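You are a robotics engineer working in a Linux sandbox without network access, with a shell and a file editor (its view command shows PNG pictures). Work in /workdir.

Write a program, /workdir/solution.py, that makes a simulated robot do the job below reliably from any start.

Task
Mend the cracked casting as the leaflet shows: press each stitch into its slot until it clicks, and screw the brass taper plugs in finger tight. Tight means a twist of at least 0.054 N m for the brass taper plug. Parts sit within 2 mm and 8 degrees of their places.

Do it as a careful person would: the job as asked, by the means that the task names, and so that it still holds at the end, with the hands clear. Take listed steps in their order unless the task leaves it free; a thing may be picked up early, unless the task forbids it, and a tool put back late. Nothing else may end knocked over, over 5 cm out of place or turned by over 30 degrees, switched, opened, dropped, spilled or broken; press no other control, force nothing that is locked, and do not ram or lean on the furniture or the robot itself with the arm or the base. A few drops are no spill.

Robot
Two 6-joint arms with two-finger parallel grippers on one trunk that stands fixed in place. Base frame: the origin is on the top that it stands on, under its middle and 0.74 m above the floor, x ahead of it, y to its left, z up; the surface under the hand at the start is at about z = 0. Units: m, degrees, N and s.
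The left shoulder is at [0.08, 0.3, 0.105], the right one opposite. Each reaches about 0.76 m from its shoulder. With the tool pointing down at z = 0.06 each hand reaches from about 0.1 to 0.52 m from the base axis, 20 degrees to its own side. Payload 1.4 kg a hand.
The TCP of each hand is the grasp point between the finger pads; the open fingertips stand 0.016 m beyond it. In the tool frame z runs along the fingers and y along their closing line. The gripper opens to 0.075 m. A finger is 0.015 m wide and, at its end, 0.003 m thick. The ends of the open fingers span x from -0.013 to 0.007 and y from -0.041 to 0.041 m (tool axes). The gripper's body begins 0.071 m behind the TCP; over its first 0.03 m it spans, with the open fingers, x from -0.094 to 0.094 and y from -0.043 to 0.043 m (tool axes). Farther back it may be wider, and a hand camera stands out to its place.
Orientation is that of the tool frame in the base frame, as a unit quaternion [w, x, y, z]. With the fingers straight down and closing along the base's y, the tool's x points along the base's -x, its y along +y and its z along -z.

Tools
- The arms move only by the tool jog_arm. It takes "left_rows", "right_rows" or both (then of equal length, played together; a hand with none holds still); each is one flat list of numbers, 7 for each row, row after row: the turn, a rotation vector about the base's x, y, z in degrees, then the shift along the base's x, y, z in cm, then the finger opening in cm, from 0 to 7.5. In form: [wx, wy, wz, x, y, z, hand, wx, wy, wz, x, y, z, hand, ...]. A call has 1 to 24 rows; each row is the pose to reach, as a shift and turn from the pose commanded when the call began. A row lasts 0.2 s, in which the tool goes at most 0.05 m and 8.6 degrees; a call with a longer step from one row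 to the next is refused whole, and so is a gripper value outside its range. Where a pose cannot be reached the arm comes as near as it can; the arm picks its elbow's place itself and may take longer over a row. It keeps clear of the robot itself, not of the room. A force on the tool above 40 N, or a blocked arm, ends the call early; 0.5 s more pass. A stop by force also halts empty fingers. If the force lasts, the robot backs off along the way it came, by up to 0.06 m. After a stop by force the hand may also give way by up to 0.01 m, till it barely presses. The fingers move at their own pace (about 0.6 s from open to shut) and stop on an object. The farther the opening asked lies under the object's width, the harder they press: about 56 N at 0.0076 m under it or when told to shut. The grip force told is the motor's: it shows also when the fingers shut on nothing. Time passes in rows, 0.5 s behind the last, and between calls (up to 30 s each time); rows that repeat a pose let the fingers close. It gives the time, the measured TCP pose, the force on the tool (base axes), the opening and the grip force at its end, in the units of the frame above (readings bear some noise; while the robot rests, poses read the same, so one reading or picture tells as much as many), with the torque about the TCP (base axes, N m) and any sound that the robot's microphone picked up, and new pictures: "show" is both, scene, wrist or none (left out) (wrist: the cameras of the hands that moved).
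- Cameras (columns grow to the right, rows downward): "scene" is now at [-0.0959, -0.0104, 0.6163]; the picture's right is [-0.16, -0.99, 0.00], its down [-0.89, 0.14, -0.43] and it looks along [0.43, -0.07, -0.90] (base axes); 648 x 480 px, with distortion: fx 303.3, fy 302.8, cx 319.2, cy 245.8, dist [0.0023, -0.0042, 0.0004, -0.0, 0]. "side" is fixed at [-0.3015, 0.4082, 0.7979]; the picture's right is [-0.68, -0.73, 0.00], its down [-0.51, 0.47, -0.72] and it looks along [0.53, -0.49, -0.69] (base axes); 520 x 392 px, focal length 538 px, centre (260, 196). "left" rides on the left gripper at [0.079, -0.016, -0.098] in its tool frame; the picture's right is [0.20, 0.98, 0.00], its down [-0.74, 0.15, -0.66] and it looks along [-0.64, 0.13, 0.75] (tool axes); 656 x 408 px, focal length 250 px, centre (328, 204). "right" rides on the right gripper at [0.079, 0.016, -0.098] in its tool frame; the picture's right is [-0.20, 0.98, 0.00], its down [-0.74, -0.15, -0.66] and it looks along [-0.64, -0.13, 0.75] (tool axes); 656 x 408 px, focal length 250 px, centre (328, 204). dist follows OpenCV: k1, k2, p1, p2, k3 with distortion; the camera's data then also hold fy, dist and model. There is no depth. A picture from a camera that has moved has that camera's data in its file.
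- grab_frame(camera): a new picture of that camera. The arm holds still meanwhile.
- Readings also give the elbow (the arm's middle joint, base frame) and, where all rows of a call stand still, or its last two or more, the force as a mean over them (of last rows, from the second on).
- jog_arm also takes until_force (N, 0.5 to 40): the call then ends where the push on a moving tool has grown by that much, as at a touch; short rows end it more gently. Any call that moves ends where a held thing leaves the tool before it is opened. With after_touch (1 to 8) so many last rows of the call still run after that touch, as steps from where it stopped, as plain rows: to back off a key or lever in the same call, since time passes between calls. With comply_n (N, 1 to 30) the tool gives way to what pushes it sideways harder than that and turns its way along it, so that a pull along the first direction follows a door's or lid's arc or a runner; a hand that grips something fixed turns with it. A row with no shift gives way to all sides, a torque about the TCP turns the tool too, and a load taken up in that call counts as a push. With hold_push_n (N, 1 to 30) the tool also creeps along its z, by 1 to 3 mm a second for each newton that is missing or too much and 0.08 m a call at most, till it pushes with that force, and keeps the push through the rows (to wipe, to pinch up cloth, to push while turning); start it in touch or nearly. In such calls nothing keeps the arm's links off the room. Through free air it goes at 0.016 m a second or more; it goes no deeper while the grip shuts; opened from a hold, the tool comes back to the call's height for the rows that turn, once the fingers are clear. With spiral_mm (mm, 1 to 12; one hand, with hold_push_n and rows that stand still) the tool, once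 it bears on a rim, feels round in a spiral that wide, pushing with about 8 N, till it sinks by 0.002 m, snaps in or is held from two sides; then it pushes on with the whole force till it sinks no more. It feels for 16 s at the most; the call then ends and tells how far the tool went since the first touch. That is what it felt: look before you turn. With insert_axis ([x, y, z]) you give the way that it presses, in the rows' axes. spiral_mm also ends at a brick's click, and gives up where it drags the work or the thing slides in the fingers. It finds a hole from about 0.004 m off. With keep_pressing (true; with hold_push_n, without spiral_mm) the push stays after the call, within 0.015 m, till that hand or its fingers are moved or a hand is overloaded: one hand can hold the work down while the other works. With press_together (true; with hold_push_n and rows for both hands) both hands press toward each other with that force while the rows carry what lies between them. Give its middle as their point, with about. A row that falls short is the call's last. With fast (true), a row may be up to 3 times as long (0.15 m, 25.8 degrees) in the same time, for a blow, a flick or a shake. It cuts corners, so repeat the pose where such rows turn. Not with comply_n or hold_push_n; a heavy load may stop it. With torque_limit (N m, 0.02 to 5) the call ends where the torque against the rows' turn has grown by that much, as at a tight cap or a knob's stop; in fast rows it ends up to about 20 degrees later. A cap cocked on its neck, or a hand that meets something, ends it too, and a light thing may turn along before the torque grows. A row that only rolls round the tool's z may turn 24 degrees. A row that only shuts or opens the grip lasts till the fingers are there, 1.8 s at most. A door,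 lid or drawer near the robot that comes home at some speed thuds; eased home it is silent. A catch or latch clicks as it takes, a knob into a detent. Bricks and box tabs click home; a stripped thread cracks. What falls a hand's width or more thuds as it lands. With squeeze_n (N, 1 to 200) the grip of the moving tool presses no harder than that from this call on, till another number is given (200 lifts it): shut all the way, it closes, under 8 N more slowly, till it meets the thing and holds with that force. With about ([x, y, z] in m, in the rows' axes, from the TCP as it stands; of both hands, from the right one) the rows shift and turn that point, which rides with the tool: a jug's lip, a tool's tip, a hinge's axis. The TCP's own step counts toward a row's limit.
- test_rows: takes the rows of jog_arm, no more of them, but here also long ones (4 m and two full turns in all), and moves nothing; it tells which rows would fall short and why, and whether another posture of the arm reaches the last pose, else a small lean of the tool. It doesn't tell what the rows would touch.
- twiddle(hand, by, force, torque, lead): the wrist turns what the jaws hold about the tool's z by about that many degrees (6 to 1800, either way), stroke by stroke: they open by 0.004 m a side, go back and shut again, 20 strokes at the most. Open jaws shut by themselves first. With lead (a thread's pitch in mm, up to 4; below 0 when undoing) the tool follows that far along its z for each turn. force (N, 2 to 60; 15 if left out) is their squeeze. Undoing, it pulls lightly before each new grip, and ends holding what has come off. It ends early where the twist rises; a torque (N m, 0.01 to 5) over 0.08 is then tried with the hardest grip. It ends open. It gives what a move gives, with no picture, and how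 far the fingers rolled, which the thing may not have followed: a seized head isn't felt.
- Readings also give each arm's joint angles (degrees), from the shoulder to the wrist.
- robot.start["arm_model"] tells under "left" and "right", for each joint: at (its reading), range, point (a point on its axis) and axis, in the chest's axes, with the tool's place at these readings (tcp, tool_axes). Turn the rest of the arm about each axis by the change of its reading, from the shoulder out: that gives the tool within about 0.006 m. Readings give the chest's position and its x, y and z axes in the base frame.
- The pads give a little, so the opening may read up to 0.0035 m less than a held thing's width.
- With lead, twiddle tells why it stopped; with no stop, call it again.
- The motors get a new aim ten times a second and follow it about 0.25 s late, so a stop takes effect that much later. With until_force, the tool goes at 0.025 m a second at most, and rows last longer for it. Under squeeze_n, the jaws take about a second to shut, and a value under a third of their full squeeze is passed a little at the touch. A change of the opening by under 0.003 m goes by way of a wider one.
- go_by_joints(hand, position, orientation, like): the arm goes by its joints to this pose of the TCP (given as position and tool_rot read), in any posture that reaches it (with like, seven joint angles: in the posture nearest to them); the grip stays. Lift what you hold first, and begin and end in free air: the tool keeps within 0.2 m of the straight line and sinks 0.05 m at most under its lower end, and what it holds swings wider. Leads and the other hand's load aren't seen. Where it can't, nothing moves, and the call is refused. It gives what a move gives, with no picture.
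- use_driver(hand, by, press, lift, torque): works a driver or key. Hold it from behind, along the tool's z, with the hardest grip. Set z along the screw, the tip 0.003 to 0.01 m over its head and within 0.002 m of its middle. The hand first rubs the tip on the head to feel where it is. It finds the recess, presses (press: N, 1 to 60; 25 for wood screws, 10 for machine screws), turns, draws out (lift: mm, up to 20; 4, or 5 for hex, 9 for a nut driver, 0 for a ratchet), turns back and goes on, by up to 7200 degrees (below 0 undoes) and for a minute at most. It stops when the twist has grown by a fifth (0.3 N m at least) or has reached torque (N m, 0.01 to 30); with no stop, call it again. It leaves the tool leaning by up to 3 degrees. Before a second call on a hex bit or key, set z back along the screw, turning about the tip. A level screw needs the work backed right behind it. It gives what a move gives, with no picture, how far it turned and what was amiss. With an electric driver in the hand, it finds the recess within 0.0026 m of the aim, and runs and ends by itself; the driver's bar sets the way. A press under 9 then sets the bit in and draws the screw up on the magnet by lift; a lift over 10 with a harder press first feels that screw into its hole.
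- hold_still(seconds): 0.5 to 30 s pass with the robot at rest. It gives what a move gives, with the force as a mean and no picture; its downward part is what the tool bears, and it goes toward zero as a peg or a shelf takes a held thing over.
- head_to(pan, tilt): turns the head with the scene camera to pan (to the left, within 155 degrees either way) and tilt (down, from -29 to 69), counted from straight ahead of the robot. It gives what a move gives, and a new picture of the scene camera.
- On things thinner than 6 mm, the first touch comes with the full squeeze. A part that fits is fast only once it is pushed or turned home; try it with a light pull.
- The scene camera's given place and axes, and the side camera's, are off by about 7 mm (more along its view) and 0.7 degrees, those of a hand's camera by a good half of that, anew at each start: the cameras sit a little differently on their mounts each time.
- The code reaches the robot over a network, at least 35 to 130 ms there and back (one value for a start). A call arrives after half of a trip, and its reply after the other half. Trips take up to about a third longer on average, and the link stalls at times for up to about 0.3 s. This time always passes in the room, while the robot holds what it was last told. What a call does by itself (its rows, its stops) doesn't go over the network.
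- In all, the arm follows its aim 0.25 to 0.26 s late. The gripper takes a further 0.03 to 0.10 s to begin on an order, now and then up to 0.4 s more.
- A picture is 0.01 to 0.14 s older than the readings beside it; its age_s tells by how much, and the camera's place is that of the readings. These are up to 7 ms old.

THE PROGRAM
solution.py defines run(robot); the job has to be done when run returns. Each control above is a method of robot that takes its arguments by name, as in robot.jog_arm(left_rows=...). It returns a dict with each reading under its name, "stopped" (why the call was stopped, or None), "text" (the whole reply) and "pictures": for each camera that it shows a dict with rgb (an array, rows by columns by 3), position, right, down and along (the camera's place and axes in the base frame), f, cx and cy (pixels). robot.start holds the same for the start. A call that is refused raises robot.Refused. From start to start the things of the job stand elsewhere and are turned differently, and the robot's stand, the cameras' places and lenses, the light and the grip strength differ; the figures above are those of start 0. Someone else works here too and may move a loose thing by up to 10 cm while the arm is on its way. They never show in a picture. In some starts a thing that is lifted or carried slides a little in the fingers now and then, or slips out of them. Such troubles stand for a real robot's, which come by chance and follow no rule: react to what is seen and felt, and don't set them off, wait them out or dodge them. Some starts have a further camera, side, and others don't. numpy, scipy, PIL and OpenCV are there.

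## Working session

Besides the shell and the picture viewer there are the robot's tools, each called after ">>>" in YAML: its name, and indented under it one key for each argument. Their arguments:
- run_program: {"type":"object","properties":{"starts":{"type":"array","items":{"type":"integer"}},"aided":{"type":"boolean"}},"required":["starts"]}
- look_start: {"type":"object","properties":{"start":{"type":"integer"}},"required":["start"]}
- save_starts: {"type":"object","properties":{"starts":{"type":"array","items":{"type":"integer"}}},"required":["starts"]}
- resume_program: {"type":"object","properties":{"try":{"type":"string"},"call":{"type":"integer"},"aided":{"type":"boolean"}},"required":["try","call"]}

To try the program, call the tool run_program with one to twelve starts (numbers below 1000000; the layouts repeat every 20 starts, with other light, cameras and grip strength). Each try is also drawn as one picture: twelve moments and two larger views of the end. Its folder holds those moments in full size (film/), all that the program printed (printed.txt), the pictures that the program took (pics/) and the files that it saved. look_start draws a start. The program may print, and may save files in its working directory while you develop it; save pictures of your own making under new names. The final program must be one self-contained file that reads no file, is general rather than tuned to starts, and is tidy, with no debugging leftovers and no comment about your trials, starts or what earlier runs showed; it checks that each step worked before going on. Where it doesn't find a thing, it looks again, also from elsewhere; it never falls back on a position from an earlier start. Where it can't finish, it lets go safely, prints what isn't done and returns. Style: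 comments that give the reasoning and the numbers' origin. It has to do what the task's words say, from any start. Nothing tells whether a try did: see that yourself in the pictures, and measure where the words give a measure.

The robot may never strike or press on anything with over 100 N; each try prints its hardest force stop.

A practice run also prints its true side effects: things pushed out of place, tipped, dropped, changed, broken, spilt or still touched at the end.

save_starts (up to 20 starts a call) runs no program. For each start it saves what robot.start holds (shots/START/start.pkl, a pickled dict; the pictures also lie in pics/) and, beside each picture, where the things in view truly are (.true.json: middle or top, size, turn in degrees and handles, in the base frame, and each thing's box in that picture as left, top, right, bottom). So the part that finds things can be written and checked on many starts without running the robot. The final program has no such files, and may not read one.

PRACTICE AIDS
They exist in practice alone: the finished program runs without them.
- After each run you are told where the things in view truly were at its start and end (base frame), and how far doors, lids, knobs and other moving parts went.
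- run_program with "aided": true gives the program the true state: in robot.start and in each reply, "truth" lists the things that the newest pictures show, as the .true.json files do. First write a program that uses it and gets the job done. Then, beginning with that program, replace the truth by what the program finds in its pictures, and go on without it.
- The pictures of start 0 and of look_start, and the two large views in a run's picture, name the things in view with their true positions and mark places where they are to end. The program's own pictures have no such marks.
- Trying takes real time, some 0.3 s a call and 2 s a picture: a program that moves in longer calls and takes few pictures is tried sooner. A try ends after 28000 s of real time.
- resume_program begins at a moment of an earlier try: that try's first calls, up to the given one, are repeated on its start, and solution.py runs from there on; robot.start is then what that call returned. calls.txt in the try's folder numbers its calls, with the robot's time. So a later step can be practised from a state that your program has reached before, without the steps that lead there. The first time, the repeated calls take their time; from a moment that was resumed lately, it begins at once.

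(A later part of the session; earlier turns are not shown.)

```bash
cd /workdir; cat src/l_job.py
```

```text
# ---------------------------------------------------------------- the job

TWIST = 0.15  # N m: well above the 0.054 asked for, and below the 0.28 at which the pads roll over the hex
FINGER_TIGHT = 25  # N of squeeze
PULL = 18  # N: a part that does not come out of the casting with this is stuck


class Job(Cell):

    # ---- finding parts

    def survey(self, near=None):
        """Look around until the whole kit is accounted for; the first time, map the bench as well.

        What may be a part, but is in doubt, is looked at from other sides.
        """
        bench, views, focus = self.bench, [], [] if near is None else [(near, 0.12)]
        known = bench.parts
        for view in self.look_around(focus):
            views.append(view)
            if len(views) >= (12 if near is None else 4) and len(views) % 4 == 0:
                if near is None:
                    bench.blocks, bench.bare = find_blocks(views), find_bare_spots(views)
                bench.parts = [part for part in known if part.place is not None or not gone(bench, part, views)]
                found, least = find_parts(bench, views), SURE if len(views) < 24 else FOUND
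                bench.parts += [part for part in found if part.score >= least]
                focus[:] = [(part.middle(), 0.03) for part in found if part.score < least]
                note("survey", len(views), [(p.kind, round(p.score, 2), p.middle() / MM) for p in found])  # DEV
                if len(bench.parts) == len(PLACES) or len(views) >= 36:
                    return

    def look_at(self, hand, part):
        """A view that is blind to whatever could be taken for this part: brass and yellow look alike."""
        view = hand.look()
        self.sight_casting(hand, view)
        kinds = ("plug", "short") if part.kind == "plug" else (part.kind,)
        return view.behind([corners(other.box()) for other in self.bench.parts
                            if other is not part and other.kind in kinds])

    def refind(self, hand, part):
        """From just above a part, its exact pose; None if it lies elsewhere or otherwise than was thought."""
        bench, whole, frames = self.bench, self.look_at(hand, part), look_alikes(part.kind, part.frame)
        if part.kind == "plug":  # from afar, its ends may have been confused
            frames.append(part.frame @ about(Z_AXIS * PLUG_LENGTH / 2, rot_y(np.pi)))
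        shapes, found = shapes_of(bench, part.kind, part.frame), []
        view = whole.behind([corners(box) for box in bench.low() if support(bench, part.middle()) == 0
                             and unblocked(points_on(shapes[-1], part.frame), whole.camera[:3, 3], [box]).mean() < 0.9])
        for frame in frames:
            start = max((slide(view, shape, frame, 12) for shape in shapes), key=lambda found: found[0])[1]
            fit = fit_pose([(view, shape) for shape in shapes], frame, resting_sigma(bench, part, 8, 1.5), start=start)
            score = max(slide(view, shape, fit.frame, 1)[0] for shape in shapes)
            found.append((score + 0.04 * (frame is frames[0]), fit.frame))
        score, frame = max(found, key=lambda found: found[0])
        note("refind", part.kind, ["%.2f" % f[0] for f in found], offset(frame, part.frame) / spread(1, 1), true_of(frame, part))  # DEV
        if score < FOUND:
            bench.missed.append(copy.copy(part))
            raise Trouble(f"the {part.kind} part is not where it was")
        same = (np.abs(offset(frame, part.frame)) < spread(7, (12, 12, 45))).all()
        # An error in height is the hand's, for the part rests on something. A block beside the part
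        # is taken from the same picture, so that the gap between them is right.
        part.frame = levelled(bench, part.kind, raised(frame, part.middle()[2] - part_box(part.kind, frame).frame[2, 3]))
        bench.blocks = [fit_block([whole], block, 2) if distances(corners(part.box()), [block]).min() < 20 * MM else block
                        for block in bench.blocks]
        return frame if same else None

    def watch(self, hand, standing=False):
        """Look at the casting and at the held part, and return the part's pose.

        One picture tells well whether the part has slid in the fingers, but leaves its distance
        vague by a millimetre or two. That is made good while it is `standing` on the casting.
        """
        held, view = hand.held, self.look_at(hand, hand.held.part)
        if hand.gap < 4 * MM:
            raise Trouble("the part has slipped out")
        kind, tool, seen = held.part.kind, hand.where(), find_in_fingers(hand, view)
        frame, shape = tool @ held.frame, part_shape(kind)
        if seen is not None:
            seen = turned_like(kind, tool @ seen, frame)
            ends = [view.project(carry(either, ends_of(kind))) for either in (seen, frame)]
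            note("   moved px", norm(ends[0] - ends[1], axis=1), offset(seen, frame) / spread(1, 1))  # DEV
            if norm(ends[0] - ends[1], axis=1).max() > 2:  # px, or about 1 mm
                held, frame = held._replace(sure=False), seen
        if standing:
            ray = part_box(kind, frame).frame[:3, 3] - view.camera[:3, 3]
            held, frame = held._replace(sure=True), shifted(frame, ray * (CASTING_TOP - frame[2, 3]) / ray[2])
            sigma = spread((3, 3, 0.1), 0.5 + 0.5 * held.move.grasp.closing ** 2 + Z_AXIS * free_yaw(kind))
            fit = fit_pose([(view, shape)], frame, sigma, (3, 2, 2), slide(view, shape, frame, 8)[1])
            frame = turned_like(kind, fit.frame, frame) if fit.matched > 0.4 * fit.in_sight else frame
            note("   standing", fit.matched, fit.in_sight, offset(frame, tool @ held.frame) / spread(1, 1))  # DEV
        hand.held = held._replace(frame=inv(tool) @ frame)
        note("watch", pv(DOWN4 @ hand.held.frame), held.sure, true_of(frame, held.part))  # DEV
        return frame

    # ---- taking and setting down

    def approach(self, move):
        """Go to just above a part and look at it; the tool's pose on it, or None if the move no longer fits."""
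        part, hand, grasp, ease = move.part, move.hand, move.grasp, move.ease
        self.travel(hand, raised(pick_pose(part.frame, grasp, ease), HOVER))
        hand.grip(opening_for(grasp, ease) or 26 * MM)
        seen, barely = self.refind(hand, part), ease._replace(margin=min(ease.margin, 2 * MM) - 1 * MM, bend=0)
        if seen is None or not Planner(self.bench, self.hands, part, None).can_pick(hand, part.frame, grasp, barely):
            return None
        tool = pick_pose(seen, grasp, ease)
        self.bench.failed.append((hand.name, tool))  # until it has worked
        if move.way == "drag":
            hand.grip(0)
        hand.settle(raised(tool, HOVER - 8 * MM))
        return tool

    def pick(self, move):
        """Grasp a part and lift it; False if it has to be planned for anew."""
        part, hand, grasp, tool = move.part, move.hand, move.grasp, self.approach(move)
        if tool is None:
            return False
        if hand.touch(raised(tool, -6 * MM * grasp.low)):
            if not grasp.low or hand.goal[2, 3] > tool[2, 3] + 4 * MM:
                return self.withdraw(move, "the fingers met something on the way down")
            tool = raised(hand.goal, 1.2 * MM)
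        hand.settle(tool)
        hand.grip(0, squeeze_n=200)
        note("gripped", hand.gap / MM, true_of(part.frame, part))  # DEV
        if not grasp.width - 4.5 * MM < hand.gap < grasp.width + 3 * MM:
            return self.withdraw(move, "the fingers did not close on the part")
        # The fingers centre the part and turn it square to them, but leave it where it is along their width.
        frame = inv(grasp.tool)
        frame[[0, 2], 3] = (inv(hand.where()) @ tool @ frame)[[0, 2], 3]
        hand.held = Held(part, move, frame, False)
        lifted = shifted(hand.goal, part.frame[:3, :3] @ up_axis(part.frame) * HOVER)
        if support(self.bench, part.middle()) <= BLOCK_HEIGHT:
            hand.line(lifted, 6 * MM)
        elif hand.push(lifted, PULL):
            return self.withdraw(move, "the part is stuck in the casting")
        self.bench.failed.pop()
        return True

    def withdraw(self, move, why):
        print(f"At a {move.part.kind} part, {why}; trying another way.")
        note("WITHDRAW", why, offset(move.hand.where(), move.part.frame @ move.grasp.tool) / spread(1, 1))  # DEV
        self.release(move.hand, opening_for(move.grasp, move.ease))
        move.hand.rise(HOVER)
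        return False

    def drag(self, move):
        """Press the shut fingertips on a part with about 7 N and draw it aside; it may roll or stay behind."""
        part, hand, tool = move.part, move.hand, self.approach(move)
        if tool is not None:
            if hand.touch(raised(tool, -5 * MM)):
                note("drag touch", offset(hand.where(), tool) / spread(1, 1))  # DEV
                hand.line(raised(hand.goal, -3 * MM), 2 * MM)
                hand.line(shifted(hand.goal, (move.target - part.frame)[:3, 3] * [1, 1, 0]), 2 * MM)
                note("dragged", offset(hand.where(), tool) / spread(1, 1), hand.reply[hand.name + "_force"])  # DEV
            hand.rise(HOVER)
            self.find_anew(part, hand)

    def find_anew(self, part, hand):
        self.bench.parts.remove(part)
        self.survey(near=hand.where()[:3, 3])

    def put_down(self, hand, target):
        held = hand.held
        self.travel(hand, raised(target @ inv(held.frame), HOVER))
        self.watch(hand)
        tool = target @ inv(hand.held.frame)
        hand.settle(raised(tool, 14 * MM))
        if not hand.touch(raised(tool, -12 * MM)) or hand.goal[2, 3] > tool[2, 3] + 10 * MM:
            raise Trouble("the table was not where it should be")
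        held.part.frame = at_rest(held.part.kind, hand.where() @ hand.held.frame)
        note("put down", offset(hand.where(), tool) / spread(1, 1), true_of(held.part.frame, held.part))  # DEV
        self.release(hand, opening_for(held.move.grasp, ROOMY))
        hand.rise(HOVER)

    def release(self, hand, opening):
        hand.held = None
        hand.grip(opening)

    # ---- putting a part into its place

    def land(self, hand, frame, depth):
        """Lower the held part from 9 mm above a pose until it touches, or until it is so deep below it."""
        tool = frame @ inv(hand.held.frame)
        hand.settle(raised(tool, 9 * MM))
        return hand.touch(raised(tool, -depth))

    def insert(self, hand, target):
        """Enter the held part, after a trial landing beside its place.

        A slot or hole takes it only within about 1 mm. The arm is off by more than that, but by
        much the same each time: so each landing is aimed to make up for the misses before it.
        """
        kind, level = hand.held.part.kind, np.array([1, 1, 0, 0, 0, hand.held.part.kind != "plug"])
        trial = beside(self.bench, kind, target)
        self.travel(hand, raised(trial @ inv(hand.held.frame), HOVER))
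        self.watch(hand)
        for count in range(14):
            if not hand.held.sure:  # at first, and whenever the part has slid in the fingers
                if not self.land(hand, trial, 12 * MM):
                    raise Trouble("the casting was not where it should be")
                lead = offset(trial, self.watch(hand, standing=True)) * level
                hand.rise(6 * MM)
            # After three misses the pictures may be off too, so spiral outwards, to 2 mm at the last.
            wanted = shifted(target, rot_z(2.4 * count)[:, 0] * 0.6 * MM * np.sqrt(max(count - 2, 0)))
            tips = carry(target @ inv(hand.held.frame), TIP_CORNERS)[:, 2].min() - CASTING_TOP
            self.land(hand, nudged(wanted, lead), min(ENTERED + 1 * MM, tips - 1 * MM))
            frame = self.watch(hand)
            depth = max(CASTING_TOP - frame[2, 3], 0)
            note("LANDED", count, "lead", lead / spread(1, 1), "at", offset(frame, target) / spread(1, 1), "tips", tips / MM)  # DEV
            entered = depth > (THREAD_BEGINS / 2 if kind == "plug" else 2.5 * MM)
            if entered and norm((frame - target)[:2, 3]) < 2.5 * MM:
                return
            lead += 0.7 * offset(wanted, frame) * level
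            hand.rise(depth + 6 * MM)
        raise Trouble("the part does not go in")

    def press(self, hand, index, heard):
        """Let go of a stitch that has entered, and press on its middle until it clicks."""
        part, rotation = hand.held.part, hand.goal[:3, :3]
        self.release(hand, 19 * MM)
        part.frame, part.place = place_frame(self.bench, index, CASTING_TOP - SLOT_DEPTH), index
        tool = pose(carry(part.frame, Z_AXIS * STITCH_HEIGHT) - lowest_tip(rotation), rotation)
        hand.rise(18 * MM)
        hand.grip(0)
        self.sight_casting(hand, hand.look())
        for force in (14, 24, 34):
            hand.settle(raised(tool, 6 * MM))
            hand.push(raised(tool, -15 * MM), force)
            note("pressed", force, offset(hand.where(), tool) / spread(1, 1))  # DEV
            if any("snap" in sound or "click" in sound for sound in hand.sounds[heard:]):
                hand.rise(HOVER)
                return
        raise Trouble("the stitch did not click")

    def twist(self, hand, hole, start, end):
        """Turn the hand about the hole from one yaw to another, following the thread; returns the yaw reached.

        Until the thread has caught, the hand also aims 1.5 mm lower, which presses with about 4 N.
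        """
        push = 1.5 * MM * (hole[2, 3] > CASTING_TOP - THREAD_BEGINS - THREAD_PITCH)
        tools = [raised(about(hole[:3, 3], rot_z(turn)) @ hand.goal, THREAD_PITCH * turn / (2 * np.pi) - push)
                 for turn in np.linspace(0, end - start, int(abs(end - start) / (6.5 * DEG)) + 2)]
        hand.goal = tools[-1]
        if hand.jog([hand.aim_at(tool) for tool in tools[1:]], per_call=24, torque_limit=TWIST):
            return end
        if "torque" not in str(hand.reply["stopped"]):
            raise Trouble("the hand was held up")
        half = len(tools) // 2
        return start + (end - start) * half / (len(tools) - 1) + difference(hand.goal, tools[half])[1][2]

    def swing(self, hand, plug, start, end):
        """Turn the open hand about a plug's head from one yaw to another."""
        tools = [plug_grasp(plug.frame, yaw) for yaw in np.linspace(start, end, int(abs(end - start) / (20 * DEG)) + 2)]
        hand.goal = tools[-1]
        if not hand.jog([hand.aim_at(tool) for tool in tools], fast=True):
            raise Trouble("the hand was held up")

    def plug_foot(self, hand, plug):
        """The height of the foot of a plug that stands in its hole between the open fingers, if it is seen."""
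        view, hole = self.look_at(hand, plug), raised(plug.frame, -plug.frame[2, 3])
        frames = [hole @ pose(Z_AXIS * z * MM, rot_z(yaw * DEG)) for z in range(12, 25) for yaw in (0, 20, 40)]
        scores = [slide(view, shapes_of(self.bench, "plug", frame)[0], frame, 0)[0] for frame in frames]
        frame = frames[np.argmax(scores)]
        fit = fit_pose([(view, shapes_of(self.bench, "plug", frame)[0])], frame, spread((0.3, 0.3, 2), (0.3, 0.3, 15)))
        note("foot", "%.2f" % max(scores), frame[2, 3] / MM, fit.frame[2, 3] / MM, fit.matched, fit.in_sight, true_of(fit.frame, plug))  # DEV
        return fit.frame[2, 3] if max(scores) > FOUND else None

    def screw(self, hand, index):
        """Screw a plug that has entered home; it is tight when the twist has twice stopped a stroke at full depth."""
        plug, foot, binds = hand.held.part, CASTING_TOP - THREAD_BEGINS, 0
        first, last, facing = Planner(self.bench, self.hands, plug, index).stroke(hand)
        yaw = facing
        for stroke in range(round(11 * 2 * np.pi / (first - last))):
            at = self.twist(hand, place_frame(self.bench, index, foot), yaw, last)
            note("stroke", stroke, (yaw - at) / DEG, foot / MM, hand.reply[hand.name + "_moment"])  # DEV
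            stopped, yaw, foot = at != last, at, foot - THREAD_PITCH * (yaw - at) / (2 * np.pi)
            self.release(hand, 22 * MM)
            hand.anchor()
            plug.frame, plug.place = place_frame(self.bench, index, foot), index
            if stopped or stroke % 4 == 0:
                self.swing(hand, plug, yaw, facing)
                foot, at = self.plug_foot(hand, plug) or foot, facing
            foot = max(foot, SEATED_FOOT - 1 * MM)
            plug.frame, down = place_frame(self.bench, index, foot), foot < SEATED_FOOT + 2 * MM
            binds += stopped and down
            if binds == 2:
                hand.rise(HOVER)
                return
            # Going back by whole sixths of a turn keeps the pads on the flats of the hex. Against
            # a tight plug they have twisted past the flats, by about 8 degrees.
            yaw += 8 * DEG * (stopped or binds > 0)
            yaw += 60 * DEG * np.floor((first - yaw + 1 * DEG) / (60 * DEG))
            self.swing(hand, plug, at, yaw)
            hand.settle(hand.goal)
            hand.grip(0, squeeze_n=FINGER_TIGHT)
            if hand.gap < 8 * MM:
                raise Trouble("the plug does not stand in its hole")
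        raise Trouble("the plug does not come tight")

    # ---- the whole

    def choose(self, index):
        """What lies on the casting goes first, then a part for this place, else what frees such a part."""
        bench, wanted = self.bench, self.bench.loose(PLACES[index][0])
        in_the_way = [part for part in bench.loose() if support(bench, part.middle()) > BLOCK_HEIGHT]
        neighbours = [part for part in bench.loose() if any(
            other is not part and distances(corners(part.box()), [other.box()]).min() < 35 * MM for other in wanted)]
        return (move_aside(bench, self.hands, in_the_way) or next_move(bench, self.hands, index)
                or move_aside(bench, self.hands, neighbours + wanted) or drag_free(bench, self.hands, wanted))

    def fill(self, index):
        kind, fresh_starts = PLACES[index][0], 0
        for _ in range(20):
            move = self.choose(index)
            if move is None:
                if fresh_starts == 2:
                    raise Trouble(f"no {kind} part was found that a hand can take")
                fresh_starts += 1
                self.start_afresh(kind)
                continue
            note("MOVE", index, move.part.kind, move.hand.name, move.way, move.ease.slack / MM, vec(move.part.frame @ move.grasp.tool), vec(move.target @ move.grasp.tool))  # DEV
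            try:
                if move.way == "drag":
                    self.drag(move)
                elif move.way == "set down" and self.pick(move):
                    self.put_down(move.hand, move.target)
                elif move.way == "insert" and self.pick(move):
                    heard = len(move.hand.sounds)
                    self.insert(move.hand, move.target)
                    return self.screw(move.hand, index) if kind == "plug" else self.press(move.hand, index, heard)
            except (Trouble, self.robot.Refused) as trouble:
                print(f"Place {index + 1}: {trouble}; trying again.")
                note("TROUBLE", trouble)  # DEV
                self.let_go()
                self.find_anew(move.part, move.hand)
        raise Trouble("twenty moves were not enough")

    def start_afresh(self, kind):
        """Forget all that is known of the loose parts of a kind, and what has failed, and look for them anew."""
        bench, wanted = self.bench, self.bench.loose(kind)
        bench.parts, bench.failed, bench.missed = [part for part in bench.parts if part not in wanted], [], []
        self.survey(near=wanted[0].middle() if wanted else bench.casting[:3, 3])
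        self.park()

    def let_go(self):
        """Get the working hand free and empty; what it holds goes to a free spot, or else straight down."""
        hand = self.working
        if hand is None:
            return
        hand.goal = hand.where()
        height = next((height for height in (HOVER, HOVER / 2) if hand.reaches(raised(hand.goal, height), 0)), 0)
        with suppress(Trouble):
            if hand.held and hand.gap > 4 * MM and not hand.push(raised(hand.goal, height), PULL):
                with suppress(Trouble):
                    return self.put_down(hand, spot_for(self.bench, hand))
                hand.touch(raised(hand.goal, -hand.goal[2, 3]))
        self.release(hand, min(max(hand.gap + 8 * MM, 19 * MM), WIDE_OPEN))
        with suppress(Trouble):
            hand.rise(height)


def free_yaw(kind):
    """By how many degrees a part may be turned about its own z between the pads."""
    return 12 if kind == "plug" else 1


def turned_like(kind, frame, other):
    """A round hole takes a plug any way round, so it keeps the turn about its axis that it was given."""
    return frame @ pose(rotation=rot_z(heading(other[:3, 0] @ frame[:3, :3]))) if kind == "plug" else frame


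def ends_of(kind):
    return grid([0], [0], [0, PLUG_LENGTH]) if kind == "plug" else lobe_centres(kind, STITCH_HEIGHT)[[0, -1]]


def find_in_fingers(hand, view):
    """The held part's pose in the tool frame, or None if the camera can't make it out.

    Between flat pads it can only slide, and turn about the closing line.
    """
    kind, closing, flip = hand.held.part.kind, hand.held.move.grasp.closing, pose(rotation=DOWN)
    view, shape, last = copy.copy(view), part_shape(kind), flip @ hand.held.frame
    view.camera = flip @ hand.mount
    if not shape.faces(view, last):
        return None
    pad, sigma = carry(flip, PAD), spread((6, 1, 6), 1 + 8 * closing ** 2 + Z_AXIS * free_yaw(kind))
    for turns, span in (([0], 8), (range(-30, 31, 6), 24)):
        frames = [about(pad, rot_y(turn * DEG)) @ frame for frame in look_alikes(kind, last) for turn in turns]
        tries = [(*slide(view, shape, frame, span), frame) for frame in frames]
        _, start, frame = max(tries, key=lambda found: found[0] - 0.2 * norm(offset(found[1], last) / spread(60, 200)))
        fit = fit_pose([(view, shape)], frame, sigma, (4, 3, 2, 2), start)
        note("   in fingers", "%.2f" % _, fit.matched, fit.in_sight)  # DEV
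        if fit.matched > max(0.55 * fit.in_sight, 9):
            return flip @ fit.frame
    return None


def gone(bench, part, views):
    """Whether views that should show a part do not."""
    sights = sights_of(bench, part, views, 8)
    return len(sights) >= 2 and max(score for score, _, _ in sights) < FOUND


def run(robot):
    job, done = Job(robot), 0
    try:
        job.find_big_things()
        job.hands = [hand for hand in job.hands if job.calibrate(hand)]
        if not job.hands:
            raise Trouble("neither hand's camera found the casting")
        job.survey()
        while done < len(PLACES):
            job.fill(done)
            done += 1
    except Exception as trouble:  # whatever has gone wrong, the hands must still be taken clear
        import traceback; traceback.print_exc()  # DEV
        print(f"Stopped: {trouble}.")
    try:
        if done < len(PLACES):
            job.let_go()
        job.park()
    except (Trouble, robot.Refused) as trouble:
        print(f"The hand could not be taken clear: {trouble}.")
    left = [f"{kind} (place {k + 1})" for k, (kind, _) in enumerate(PLACES) if k >= done]
    print("Not done: " + ", ".join(left) if left else "All five stitches clicked home, and all five plugs are tight.")
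```

```bash
cd /workdir; cat src/d_things.py src/e_gripper.py src/f_hand.py src/g_bench.py
```

```text
# ---------------------------------------------------------------- the things of the job

# Sizes are those of the kit, measured in close pictures. The casting's frame lies in the middle
# of its top, with x across the crack; slots and holes follow each other along it every 21 mm.
CASTING_TOP, CASTING_HALF = 24 * MM, np.array([70, 125]) * MM
PITCH, BORE_RADIUS, DISC_RADIUS = 10.5 * MM, 5.25 * MM, 3.66 * MM
STITCH_HEIGHT, STITCH_RADIUS, SLOT_DEPTH = 17 * MM, 5 * MM, 8 * MM
PLUG_LENGTH, THREAD_LENGTH, HEAD_LENGTH, HEAD_FLATS = 36 * MM, 10.5 * MM, 20 * MM, 12 * MM
THREAD_PITCH, THREAD_BEGINS = 1.5 * MM, 1.5 * MM  # a plug drops this deep into its hole
SEATED_FOOT = 13.5 * MM  # the height of its foot when the taper binds, six turns later
LOBES = {"long": 7, "medium": 5, "short": 3, "plug": 1}
KIT = {"long": 1, "medium": 2, "short": 2, "plug": 5}
COLOUR = {"long": "red", "medium": "blue", "short": "yellow", "plug": "brass"}

# The leaflet's order: the long stitch, both medium, both short, and then the five plugs.
PLACES = [(kind, np.array([x, y, 0]) * MM) for kind, x, y in (
    ("long", 4, 98.5), ("medium", 6, 56.5), ("medium", -6, 14.5), ("short", -5, -27.5), ("short", 8, -69.5),
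    ("plug", 8, 77.5), ("plug", 0, 35.5), ("plug", -9, -6.5), ("plug", 2, -48.5), ("plug", 11, -90.5))]


def lobe_centres(kind, height=0.0):
    return grid((np.arange(LOBES[kind]) - (LOBES[kind] - 1) / 2) * PITCH, [0], [height])


def look_alikes(kind, frame):
    """A row of lobes looks much the same when it is shifted by one of them, and a hex when it is turned."""
    if kind == "plug":
        return [frame] + [frame @ pose(rotation=rot_z(30 * DEG))] * int(abs(frame[2, 2]) > 0.9)
    return [frame @ pose(X_AXIS * lobes * PITCH) for lobes in (0, -1, 1)]


def mouths(places):
    """The rims of empty slots and holes; where lobes join, there is no rim."""
    centres, angles = [], []
    for kind, middle in places:
        for k, centre in enumerate(lobe_centres(kind) + middle):
            centres.append(centre)
            angles.append([60, 90, 120, 240, 270, 300] + [150, 180, 210] * (k == 0)
                          + [-30, 0, 30] * (k == LOBES[kind] - 1))
    return Outline("dark", centres, BORE_RADIUS, angles)


def steel_shape(kind):
    ends = lobe_centres(kind)[[0, -1]]
    return Solid("steel", [np.concatenate([circle(STITCH_RADIUS, z) + end for end in ends for z in (0, STITCH_HEIGHT)])])


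def part_shape(kind, origin=(0, 0, 0), sunk=0.0):
    """What pictures show of a part. Its frame lies in its foot, z up and x along a stitch."""
    if kind != "plug":
        centres = lobe_centres(kind, STITCH_HEIGHT) + origin
        return Outline(COLOUR[kind], centres, DISC_RADIUS, [range(0, 360, 30)] * len(centres))
    # A hex head, a thin neck and a tapered thread; chamfers take about 0.7 mm off each end.
    corner, neck = HEAD_FLATS / np.sqrt(3), PLUG_LENGTH - HEAD_LENGTH
    foot = np.clip(sunk, 0.6 * MM, THREAD_LENGTH - 0.1 * MM)
    bodies = [np.r_[circle(corner, PLUG_LENGTH - 0.9 * MM, 6), circle(corner, neck, 6)],
              np.r_[circle(3 * MM, neck), circle(3 * MM, THREAD_LENGTH)],
              np.r_[circle(3 * MM, 13 * MM), circle(5 * MM, THREAD_LENGTH), circle(4.3 * MM + foot / 15, foot)]]
    return Solid("brass", [body + origin for body in bodies], rim=5 * MM)
# ---------------------------------------------------------------- the gripper as its camera sees it

# Straight edges of the right hand's fingers (mm, tool frame, shut): which finger, then both ends
# in such an order that the finger lies to the left in the picture. The left hand is the mirror image.
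FINGER_EDGES = np.array([
    (-1, 7.1, -3.4, 11.7, 6.9, -7.3, -10.1), (-1, 7.2, -8.9, -14.9, 7.0, -22.0, -46.5),
    (-1, 5.8, -23.9, -49.7, 5.7, -24.0, -65.2), (-1, -46.0, -1.9, -30.2, -7.3, 0.3, 12.6),
    (1, 6.6, 7.6, -9.7, 6.7, 3.8, 11.3), (1, 6.8, 24.9, -52.0, 6.9, 9.5, -15.5),
    (1, 6.5, 25.6, -59.7, 6.5, 25.6, -54.6), (-1, -4.2, -0.1, 16.1, 3.0, -0.1, 16.3),
    (1, -5.5, -0.5, 15.0, -58.3, 2.8, -43.5), (1, -40.7, 25.2, -60.9, 4.3, 25.3, -61.0),
    (-1, 7.7, 34.1, -63.4, 6.8, 20.5, -62.8)])
EDGES_WHEN_NARROW = 8  # the others are hidden under an opening of 50 mm

# A finger's cross-sections (mm): z, the x of its sloping back, and its thickness. Its front is flat.
FINGER = np.array([(16.3, -4.3, 3), (-11, -29, 7.5), (-52, -62, 25), (-70, -62, 25)]) * MM
FINGER_FRONT, FINGERTIP, FINGER_TAPER, WIDE_OPEN = 6.8 * MM, 16.8 * MM, 0.17, 75 * MM


def camera_as_drawn(side):
    """The hand camera's pose in the tool frame, as the robot's description gives it."""
    right, along = np.array([0.203 * side, 0.9792, 0]), np.array([-0.6424, 0.133 * side, 0.7547])
    axes = Rotation.from_matrix(np.array([right, np.cross(along, right), along]).T).as_matrix()
    return pose([0.079, -0.016 * side, -0.0983], axes)


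class FingerEdges:
    """The fingers' edges at an opening, in the frame of the camera as it is drawn."""

    colour = "black"

    def __init__(self, side, gap):
        edges = FINGER_EDGES[:None if gap > 50 * MM else EDGES_WHEN_NARROW]
        ends = (edges[:, 1:].reshape(-1, 2, 3) * MM + edges[:, :1, None] * Y_AXIS * gap / 2) * [1, -side, 1]
        self.side, self.ends = side, carry(inv(camera_as_drawn(side)), ends)

    def contour(self, view, frame):
        share = np.linspace(0, 1, 12)[:, None]
        along = np.diff(view.project(carry(frame, self.ends)), axis=1)[:, 0]
        outward = along[:, ::-1] * [self.side, -self.side] / norm(along, axis=1)[:, None]
        points = self.ends[:, :1] * (1 - share) + self.ends[:, 1:] * share
        return points.reshape(-1, 3), np.repeat(outward, len(share), 0)


def finger_pieces(gap, sign):
    """One finger and the rail behind it as convex pieces."""
    rings = [grid([back, FINGER_FRONT], sign * (gap / 2 + np.array([-0.7 * MM, thick])), [z])
             for z, back, thick in FINGER]
    return [grid([FINGER_FRONT], [-0.065, 0.065], [-0.062, -0.12])] + [np.r_[a, b] for a, b in zip(rings, rings[1:])]


def finger_points():
    """Points on the finger at +y when shut, closer together towards its tip."""
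    points = []
    for z in np.array([16.8, 14.5, 12, 9.5, 7, 4, 1, -3, -7, -11, -16, -22, -30, -41, -52]) * MM:
        back, thick = (np.interp(-z, -FINGER[:, 0], FINGER[:, k]) for k in (1, 2))
        points.append(grid(np.linspace(back, FINGER_FRONT, int((FINGER_FRONT - back) / (8 * MM)) + 2), [0, thick], [z]))
    return np.concatenate(points)


# The body's lowest corners (motor, rail, camera) are where it meets a flat surface when tilted.
FINGER_POINTS = finger_points()
BODY_POINTS = np.r_[grid(np.linspace(-95, -20, 5), [-40, -20, 0, 20, 40], [-52]),
                    grid([-45, -20, 7], [-65, -40, -20, 0, 20, 40, 65], [-60]),
                    grid([45, 65, 86], [-40, -20, 0, 20, 40], [-88]),
                    grid([-95, 94], [-40, 0, 40], [-125]), grid([-45, 7], [-65, 65], [-100])] * MM


def hand_points(gap, brush=0.0):
    """The fingers are wedges: once their tips are in a gap, their outer faces may `brush` its sides so deep."""
    wedge = np.minimum((FINGERTIP - FINGER_POINTS[:, 2]) * FINGER_TAPER, brush) * (FINGER_POINTS[:, 1] > 0)
    finger = FINGER_POINTS + Y_AXIS * (gap / 2 - wedge[:, None])
    return np.r_[finger, finger * [1, -1, 1]], BODY_POINTS


# ---------------------------------------------------------------- moving a hand

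# How far a joint's aim must lead it before friction lets it arrive.
FRICTION_LEAD = np.array([0.07, 0.1, 0.12, 0.5, 0.5, 0.6]) * DEG
TOUCH = 7  # N: just above what the joints' friction feigns on a slow descent
PARKED = np.array([-80, -10, 105, 70, 90, 0]) * DEG  # turned outwards, clear of the work and of the other arm
HOVER = 28 * MM  # a hand arrives and leaves this far above where it works


class Trouble(Exception):
    """A step did not work out; the hand is still where the step left it."""


def nearest_pillar(points):
    """The level way from these points to the nearest of the head's mast and the arms' two bases."""
    ways = (np.array([np.zeros(3), arm_base(1), arm_base(-1)])[:, None] - points).reshape(-1, 3) * [1, 1, 0]
    return ways[np.argmin(norm(ways, axis=1))]


def in_steps(joints, goal, step):
    count = int(np.abs(goal - joints).max() / step) + 1
    return list(np.linspace(joints, goal, count + 1)[1:])


class Hand:
    """One arm. Its poses, such as its last `goal`, are true ones; `aim` and `read` are the motors'."""

    def __init__(self, robot, name):
        self.robot, self.name, self.side = robot, name, 1 if name == "left" else -1
        self.model, self.mount = ArmModel(self.side), camera_as_drawn(self.side)
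        self.sounds, self.adrift, self.held = [], True, None
        self.take(robot.start)
        self.aim, self.goal, self.opening = self.read, self.where(), WIDE_OPEN

    def take(self, reply):
        self.reply = reply
        w, x, y, z = reply[self.name + "_tool_rot"]
        self.read = pose(reply[self.name + "_position"], Rotation.from_quat([x, y, z, w]).as_matrix())
        self.gap = reply[self.name + "_finger_gap"]
        self.joints = solve_joints(self.read, self.side)
        self.model.moved_to(self.joints)
        self.sounds.append(str(reply.get("heard")))
        return reply

    def where(self):
        return self.model.tool(self.joints)

    def reaches(self, tool, margin):
        return room_to_limits(self.model.readings_for(tool), margin) > 0

    def rows(self, aims):
        """The robot's rows for these aims; their turns run on past half a circle without a jump."""
        rows, last = [], np.zeros(3)
        for aim in aims:
            shift, turn = difference(aim, self.aim)
            last = min(turn, turn * (1 - 2 * np.pi / max(norm(turn), 1e-9)), key=lambda way: norm(way - last))
            rows += [*last / DEG, *shift * 100, self.opening * 100]
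        return {self.name + "_rows": [float(value) for value in rows]}

    def near_body(self, path):
        body = np.concatenate([carry(links(joints, self.side)[0], BODY_POINTS) for joints in path])
        return norm(nearest_pillar(body)) < 0.12

    def refused(self, path):
        """The indices of those joint readings that the robot says it would fall short of."""
        text = self.robot.test_rows(**self.rows([links(joints, self.side)[0] for joints in path]))["text"]
        return {int(row) - 1 for row in re.findall(r"\d+", text.split("(")[0])}

    def may_pass(self, path):
        """Whether the robot's guard against meeting itself lets the arm go along a path."""
        path = path[::-(len(path) // 22 + 1)][::-1]
        return not (self.near_body(path) and self.refused(path))

    def may_stand(self, tool):
        """Whether that guard allows a pose, even if it should turn out 4 mm nearer to the mast or a base."""
        inward = rot_z(heading(nearest_pillar(tool[:3, 3] - self.model.errors[:3])))[:, 0] * 4 * MM
        poses = [self.model.readings_for(shifted(tool, inward + Z_AXIS * z)) for z in (HOVER, 0)]
        if any(joints is None for joints in poses) or not self.near_body(poses):
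            return True
        via = np.r_[poses[0][0], PARKED[1:]]
        path = [*np.linspace(self.joints, via, 7)[1:], *np.linspace(via, poses[0], 6)[1:], poses[1]]
        return not self.refused(path) & {len(path) - 2, len(path) - 1}

    def jog(self, aims, per_call=22, show="none", **options):
        """Play these aims; False if the robot stopped or fell short."""
        for first in range(0, len(aims), per_call):
            chunk, last = aims[first:first + per_call], first + per_call >= len(aims)
            reply = self.take(self.robot.jog_arm(**self.rows(chunk), show=show if last else "none", **options))
            if reply["stopped"] or any("out of reach" in key for key in reply):
                self.aim, self.goal, self.adrift = self.read, self.where(), True
                return False
            self.aim = chunk[-1]
        return True

    def anchor(self):
        """After a stop the robot's command is known only roughly; in free air, set it anew."""
        if self.adrift:
            aim, reading = self.read, lambda key: self.reply[f"{self.name}_{key}"]
            with suppress(self.robot.Refused):
                self.take(self.robot.go_by_joints(hand=self.name, position=reading("position"),
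                                                  orientation=reading("tool_rot"), like=reading("joint angles")))
                self.aim, self.adrift = aim, False

    def readings_for(self, tool):
        joints = self.model.readings_for(tool)
        if room_to_limits(joints) < 0:
            raise Trouble("out of reach")
        return joints

    def aim_at(self, tool, extra=0.0):
        """An aim that leads each joint towards a pose by what its friction holds it back."""
        goal = self.readings_for(tool)
        error = goal - self.joints
        return links(goal + FRICTION_LEAD * np.tanh(error / (0.15 * DEG)) + extra * error, self.side)[0]

    def aims_to(self, tool, step):
        shift, turn = difference(tool, self.goal)
        count = int(max(norm(shift) / step, norm(turn) / (6 * DEG))) + 1
        start, self.goal = self.goal, tool
        return [self.aim_at(between(start, tool, k / count)) for k in range(1, count + 1)]

    def line(self, tool, step=10 * MM):
        if not self.jog(self.aims_to(tool, step)):
            raise Trouble("the hand was held up")

    def rise(self, height, step=8 * MM):
        self.line(raised(self.goal, height), step)
        self.anchor()

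    def follow(self, waypoints):
        """Go by the joints, in rows of up to 35 mm and 8 degrees, with a rest at each corner."""
        aims, joints = [self.aim], solve_joints(self.aim, self.side)
        for goal in waypoints:
            fine = [links(step, self.side)[0] for step in in_steps(joints, goal, 0.25 * DEG)]
            for aim in fine:
                shift, turn = difference(aim, aims[-1])
                if norm(shift) > 32 * MM or norm(turn) > 7 * DEG:
                    aims.append(aim)
            aims, joints = aims + [fine[-1]] * (1 + (len(fine) > 1)), goal
        self.goal = self.model.tool(joints)
        if not self.jog(aims[1:]):
            raise Trouble("the arm was held up")

    def settle(self, tool):
        """Come to within about a millimetre of a pose; the joints stick and slip by as much."""
        way = self.aims_to(tool, 10 * MM)[:-1]
        for extra in (0, 0.3):
            if not self.jog(way + [self.aim_at(tool, extra)] * 3):
                raise Trouble("the hand was held up")
            way = []
            if norm(difference(tool, self.where())[0]) < 0.7 * MM:
                break
        note("   settled", np.concatenate(difference(tool, self.where())) / spread(1, 1), extra)  # DEV

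    def push(self, tool, force):
        """Go slowly down towards a pose; True if the push grew by this force on the way."""
        path = [self.aim] + self.aims_to(tool, 2 * MM)
        if self.jog(path[1:], until_force=force):
            return False
        if not self.reply["stopped"]:
            raise Trouble("out of reach")
        # After a touch the command lies on the rows' line, as far along as the tool got.
        shares = np.linspace(0, 1, 11)
        self.aim = min((between(a, b, share) for a, b in zip(path, path[1:]) for share in shares),
                       key=lambda aim: abs(aim[2, 3] - self.read[2, 3]))
        self.goal = raised(tool, self.where()[2, 3] - tool[2, 3])
        return True

    def touch(self, tool):
        """True if something is met on the way down. Friction may feign that, but not twice at one height."""
        height = np.inf
        while self.push(tool, TOUCH):
            if height - self.goal[2, 3] < 1 * MM:
                return True
            height = self.goal[2, 3]
        return False

    def grip(self, opening, **options):
        self.opening = opening
        self.jog([self.aim], **options)

    def picture(self):
        """The arm creeps for some tenths of a second, and pictures lag: so wait two rows."""
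        self.jog([self.aim] * 2, show="wrist")
        return self.reply["pictures"][self.name]

    def look(self):
        """A view past the finger on the camera's side; the other one hides nothing that is between them."""
        return self.past_finger(View(self.picture(), self.where() @ self.mount), -self.side)

    def past_finger(self, view, sign):
        return view.behind([carry(self.where(), piece) for piece in finger_pieces(self.gap, sign)])

    def find_own_camera(self):
        """Learn how the camera sits on the hand, from the fingers at two openings."""
        camera, sights = self.where() @ camera_as_drawn(self.side), []
        for opening in (20 * MM, 60 * MM):
            self.grip(opening)
            sights.append((View(self.picture(), camera), FingerEdges(self.side, self.gap)))
        fit = fit_pose(sights, camera, spread(3, 0.4), (24, 16, 10, 6, 4, 3))
        self.mount = camera_as_drawn(self.side) @ inv(fit.frame) @ camera
        return fit.matched > 0.5 * fit.in_sight


# ---------------------------------------------------------------- what is on the bench, and what may not touch

Box = namedtuple("Box", "frame half")


def box_between(frame, low, high):
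    low, high = np.array(low), np.array(high)
    return Box(frame @ pose((low + high) / 2), (high - low) / 2)


BASE_PLATES = [box_between(pose(arm_base(side) * [1, 1, 0]), [-0.04, -0.105, 0], [0.04, 0.105, 0.02]) for side in (1, -1)]


def corners(box):
    return carry(box.frame, grid([-1, 1], [-1, 1], [-1, 1]) * box.half)


def distances(points, boxes):
    """How far each point lies outside the nearest box (below 0: inside)."""
    nearest = np.ones(len(points))
    for frame, half in boxes:
        beyond = np.abs((points - frame[:3, 3]) @ frame[:3, :3]) - half
        nearest = np.minimum(nearest, norm(beyond.clip(0), axis=1) + beyond.max(1).clip(None, 0))
    return nearest


def unblocked(points, eye, boxes):
    """For each point, whether the nearer half of its line of sight passes these boxes."""
    lines = points + np.linspace(0.03, 0.5, 20)[:, None, None] * (eye - points)
    return (distances(lines.reshape(-1, 3), boxes) > 0).reshape(20, -1).all(0)


def part_box(kind, frame):
    if kind == "plug":
        return box_between(frame, [-7 * MM, -6.5 * MM, 0], [7 * MM, 6.5 * MM, PLUG_LENGTH])
    half = (LOBES[kind] - 1) / 2 * PITCH + STITCH_RADIUS
    return box_between(frame, [-half, -STITCH_RADIUS, 0], [half, STITCH_RADIUS, STITCH_HEIGHT])


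class Part:
    """A stitch or a plug. Its place is the index into PLACES once it has been put there."""

    def __init__(self, kind, frame, score=0.0):
        self.kind, self.frame, self.score = kind, frame, score
        self.place = None

    def box(self):
        return part_box(self.kind, self.frame)

    def middle(self):
        return self.box().frame[:3, 3]


class Bench:
    """What is known of the bench. The world's frame is the one in which the casting was first seen."""

    def __init__(self, casting=None, tall=()):
        self.casting, self.tall, self.blocks, self.parts = casting, list(tall), [], []
        self.bare = np.zeros((0, 3))  # spots where a part may be set down
        self.failed = []  # grasps that did not work: the hand's name and the tool's pose
        self.missed = []  # parts that were not there when a hand came for them

    def low(self):
        if self.casting is None:
            return []
        return [box_between(self.casting, np.r_[-CASTING_HALF, -CASTING_TOP], np.r_[CASTING_HALF, 0])] + self.blocks

    def loose(self, kind=None):
        return [part for part in self.parts if part.place is None and kind in (None, part.kind)]

    def placed(self):
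        return [part for part in self.parts if part.place is not None]

    def boxes(self, without=None):
        return self.tall + self.low() + BASE_PLATES + [part.box() for part in self.parts if part is not without]

    def room(self, hand, joints, gap, boxes, brush=0.0):
        """The least distance from an arm to these boxes; below 0 also if it would touch the table."""
        tool = hand.model.tool(joints)
        fingers, body = (carry(tool, points) for points in hand_points(gap, brush))
        _, places, _ = links(hand.model.true_joints(joints, hand.model.errors), hand.side)
        arm = np.r_[np.linspace(places[2], places[3], 5), places[4:5]] + hand.model.errors[:3]
        if min(fingers[:, 2].min(), body[:, 2].min() - 2 * MM, arm[:, 2].min() - 45 * MM) < 1 * MM:
            return -1.0
        # The body's points lie 20 mm apart, so they count as balls; so do the forearm's.
        radii = np.r_[np.zeros(len(fingers)), np.full(len(body), 7 * MM), np.full(len(arm), 45 * MM)]
        near = [box for box in boxes if norm(box.frame[:2, 3] - tool[:2, 3]) < norm(box.half) + 0.2]
        return (distances(np.r_[fingers, body, arm], near) - radii).min()
```

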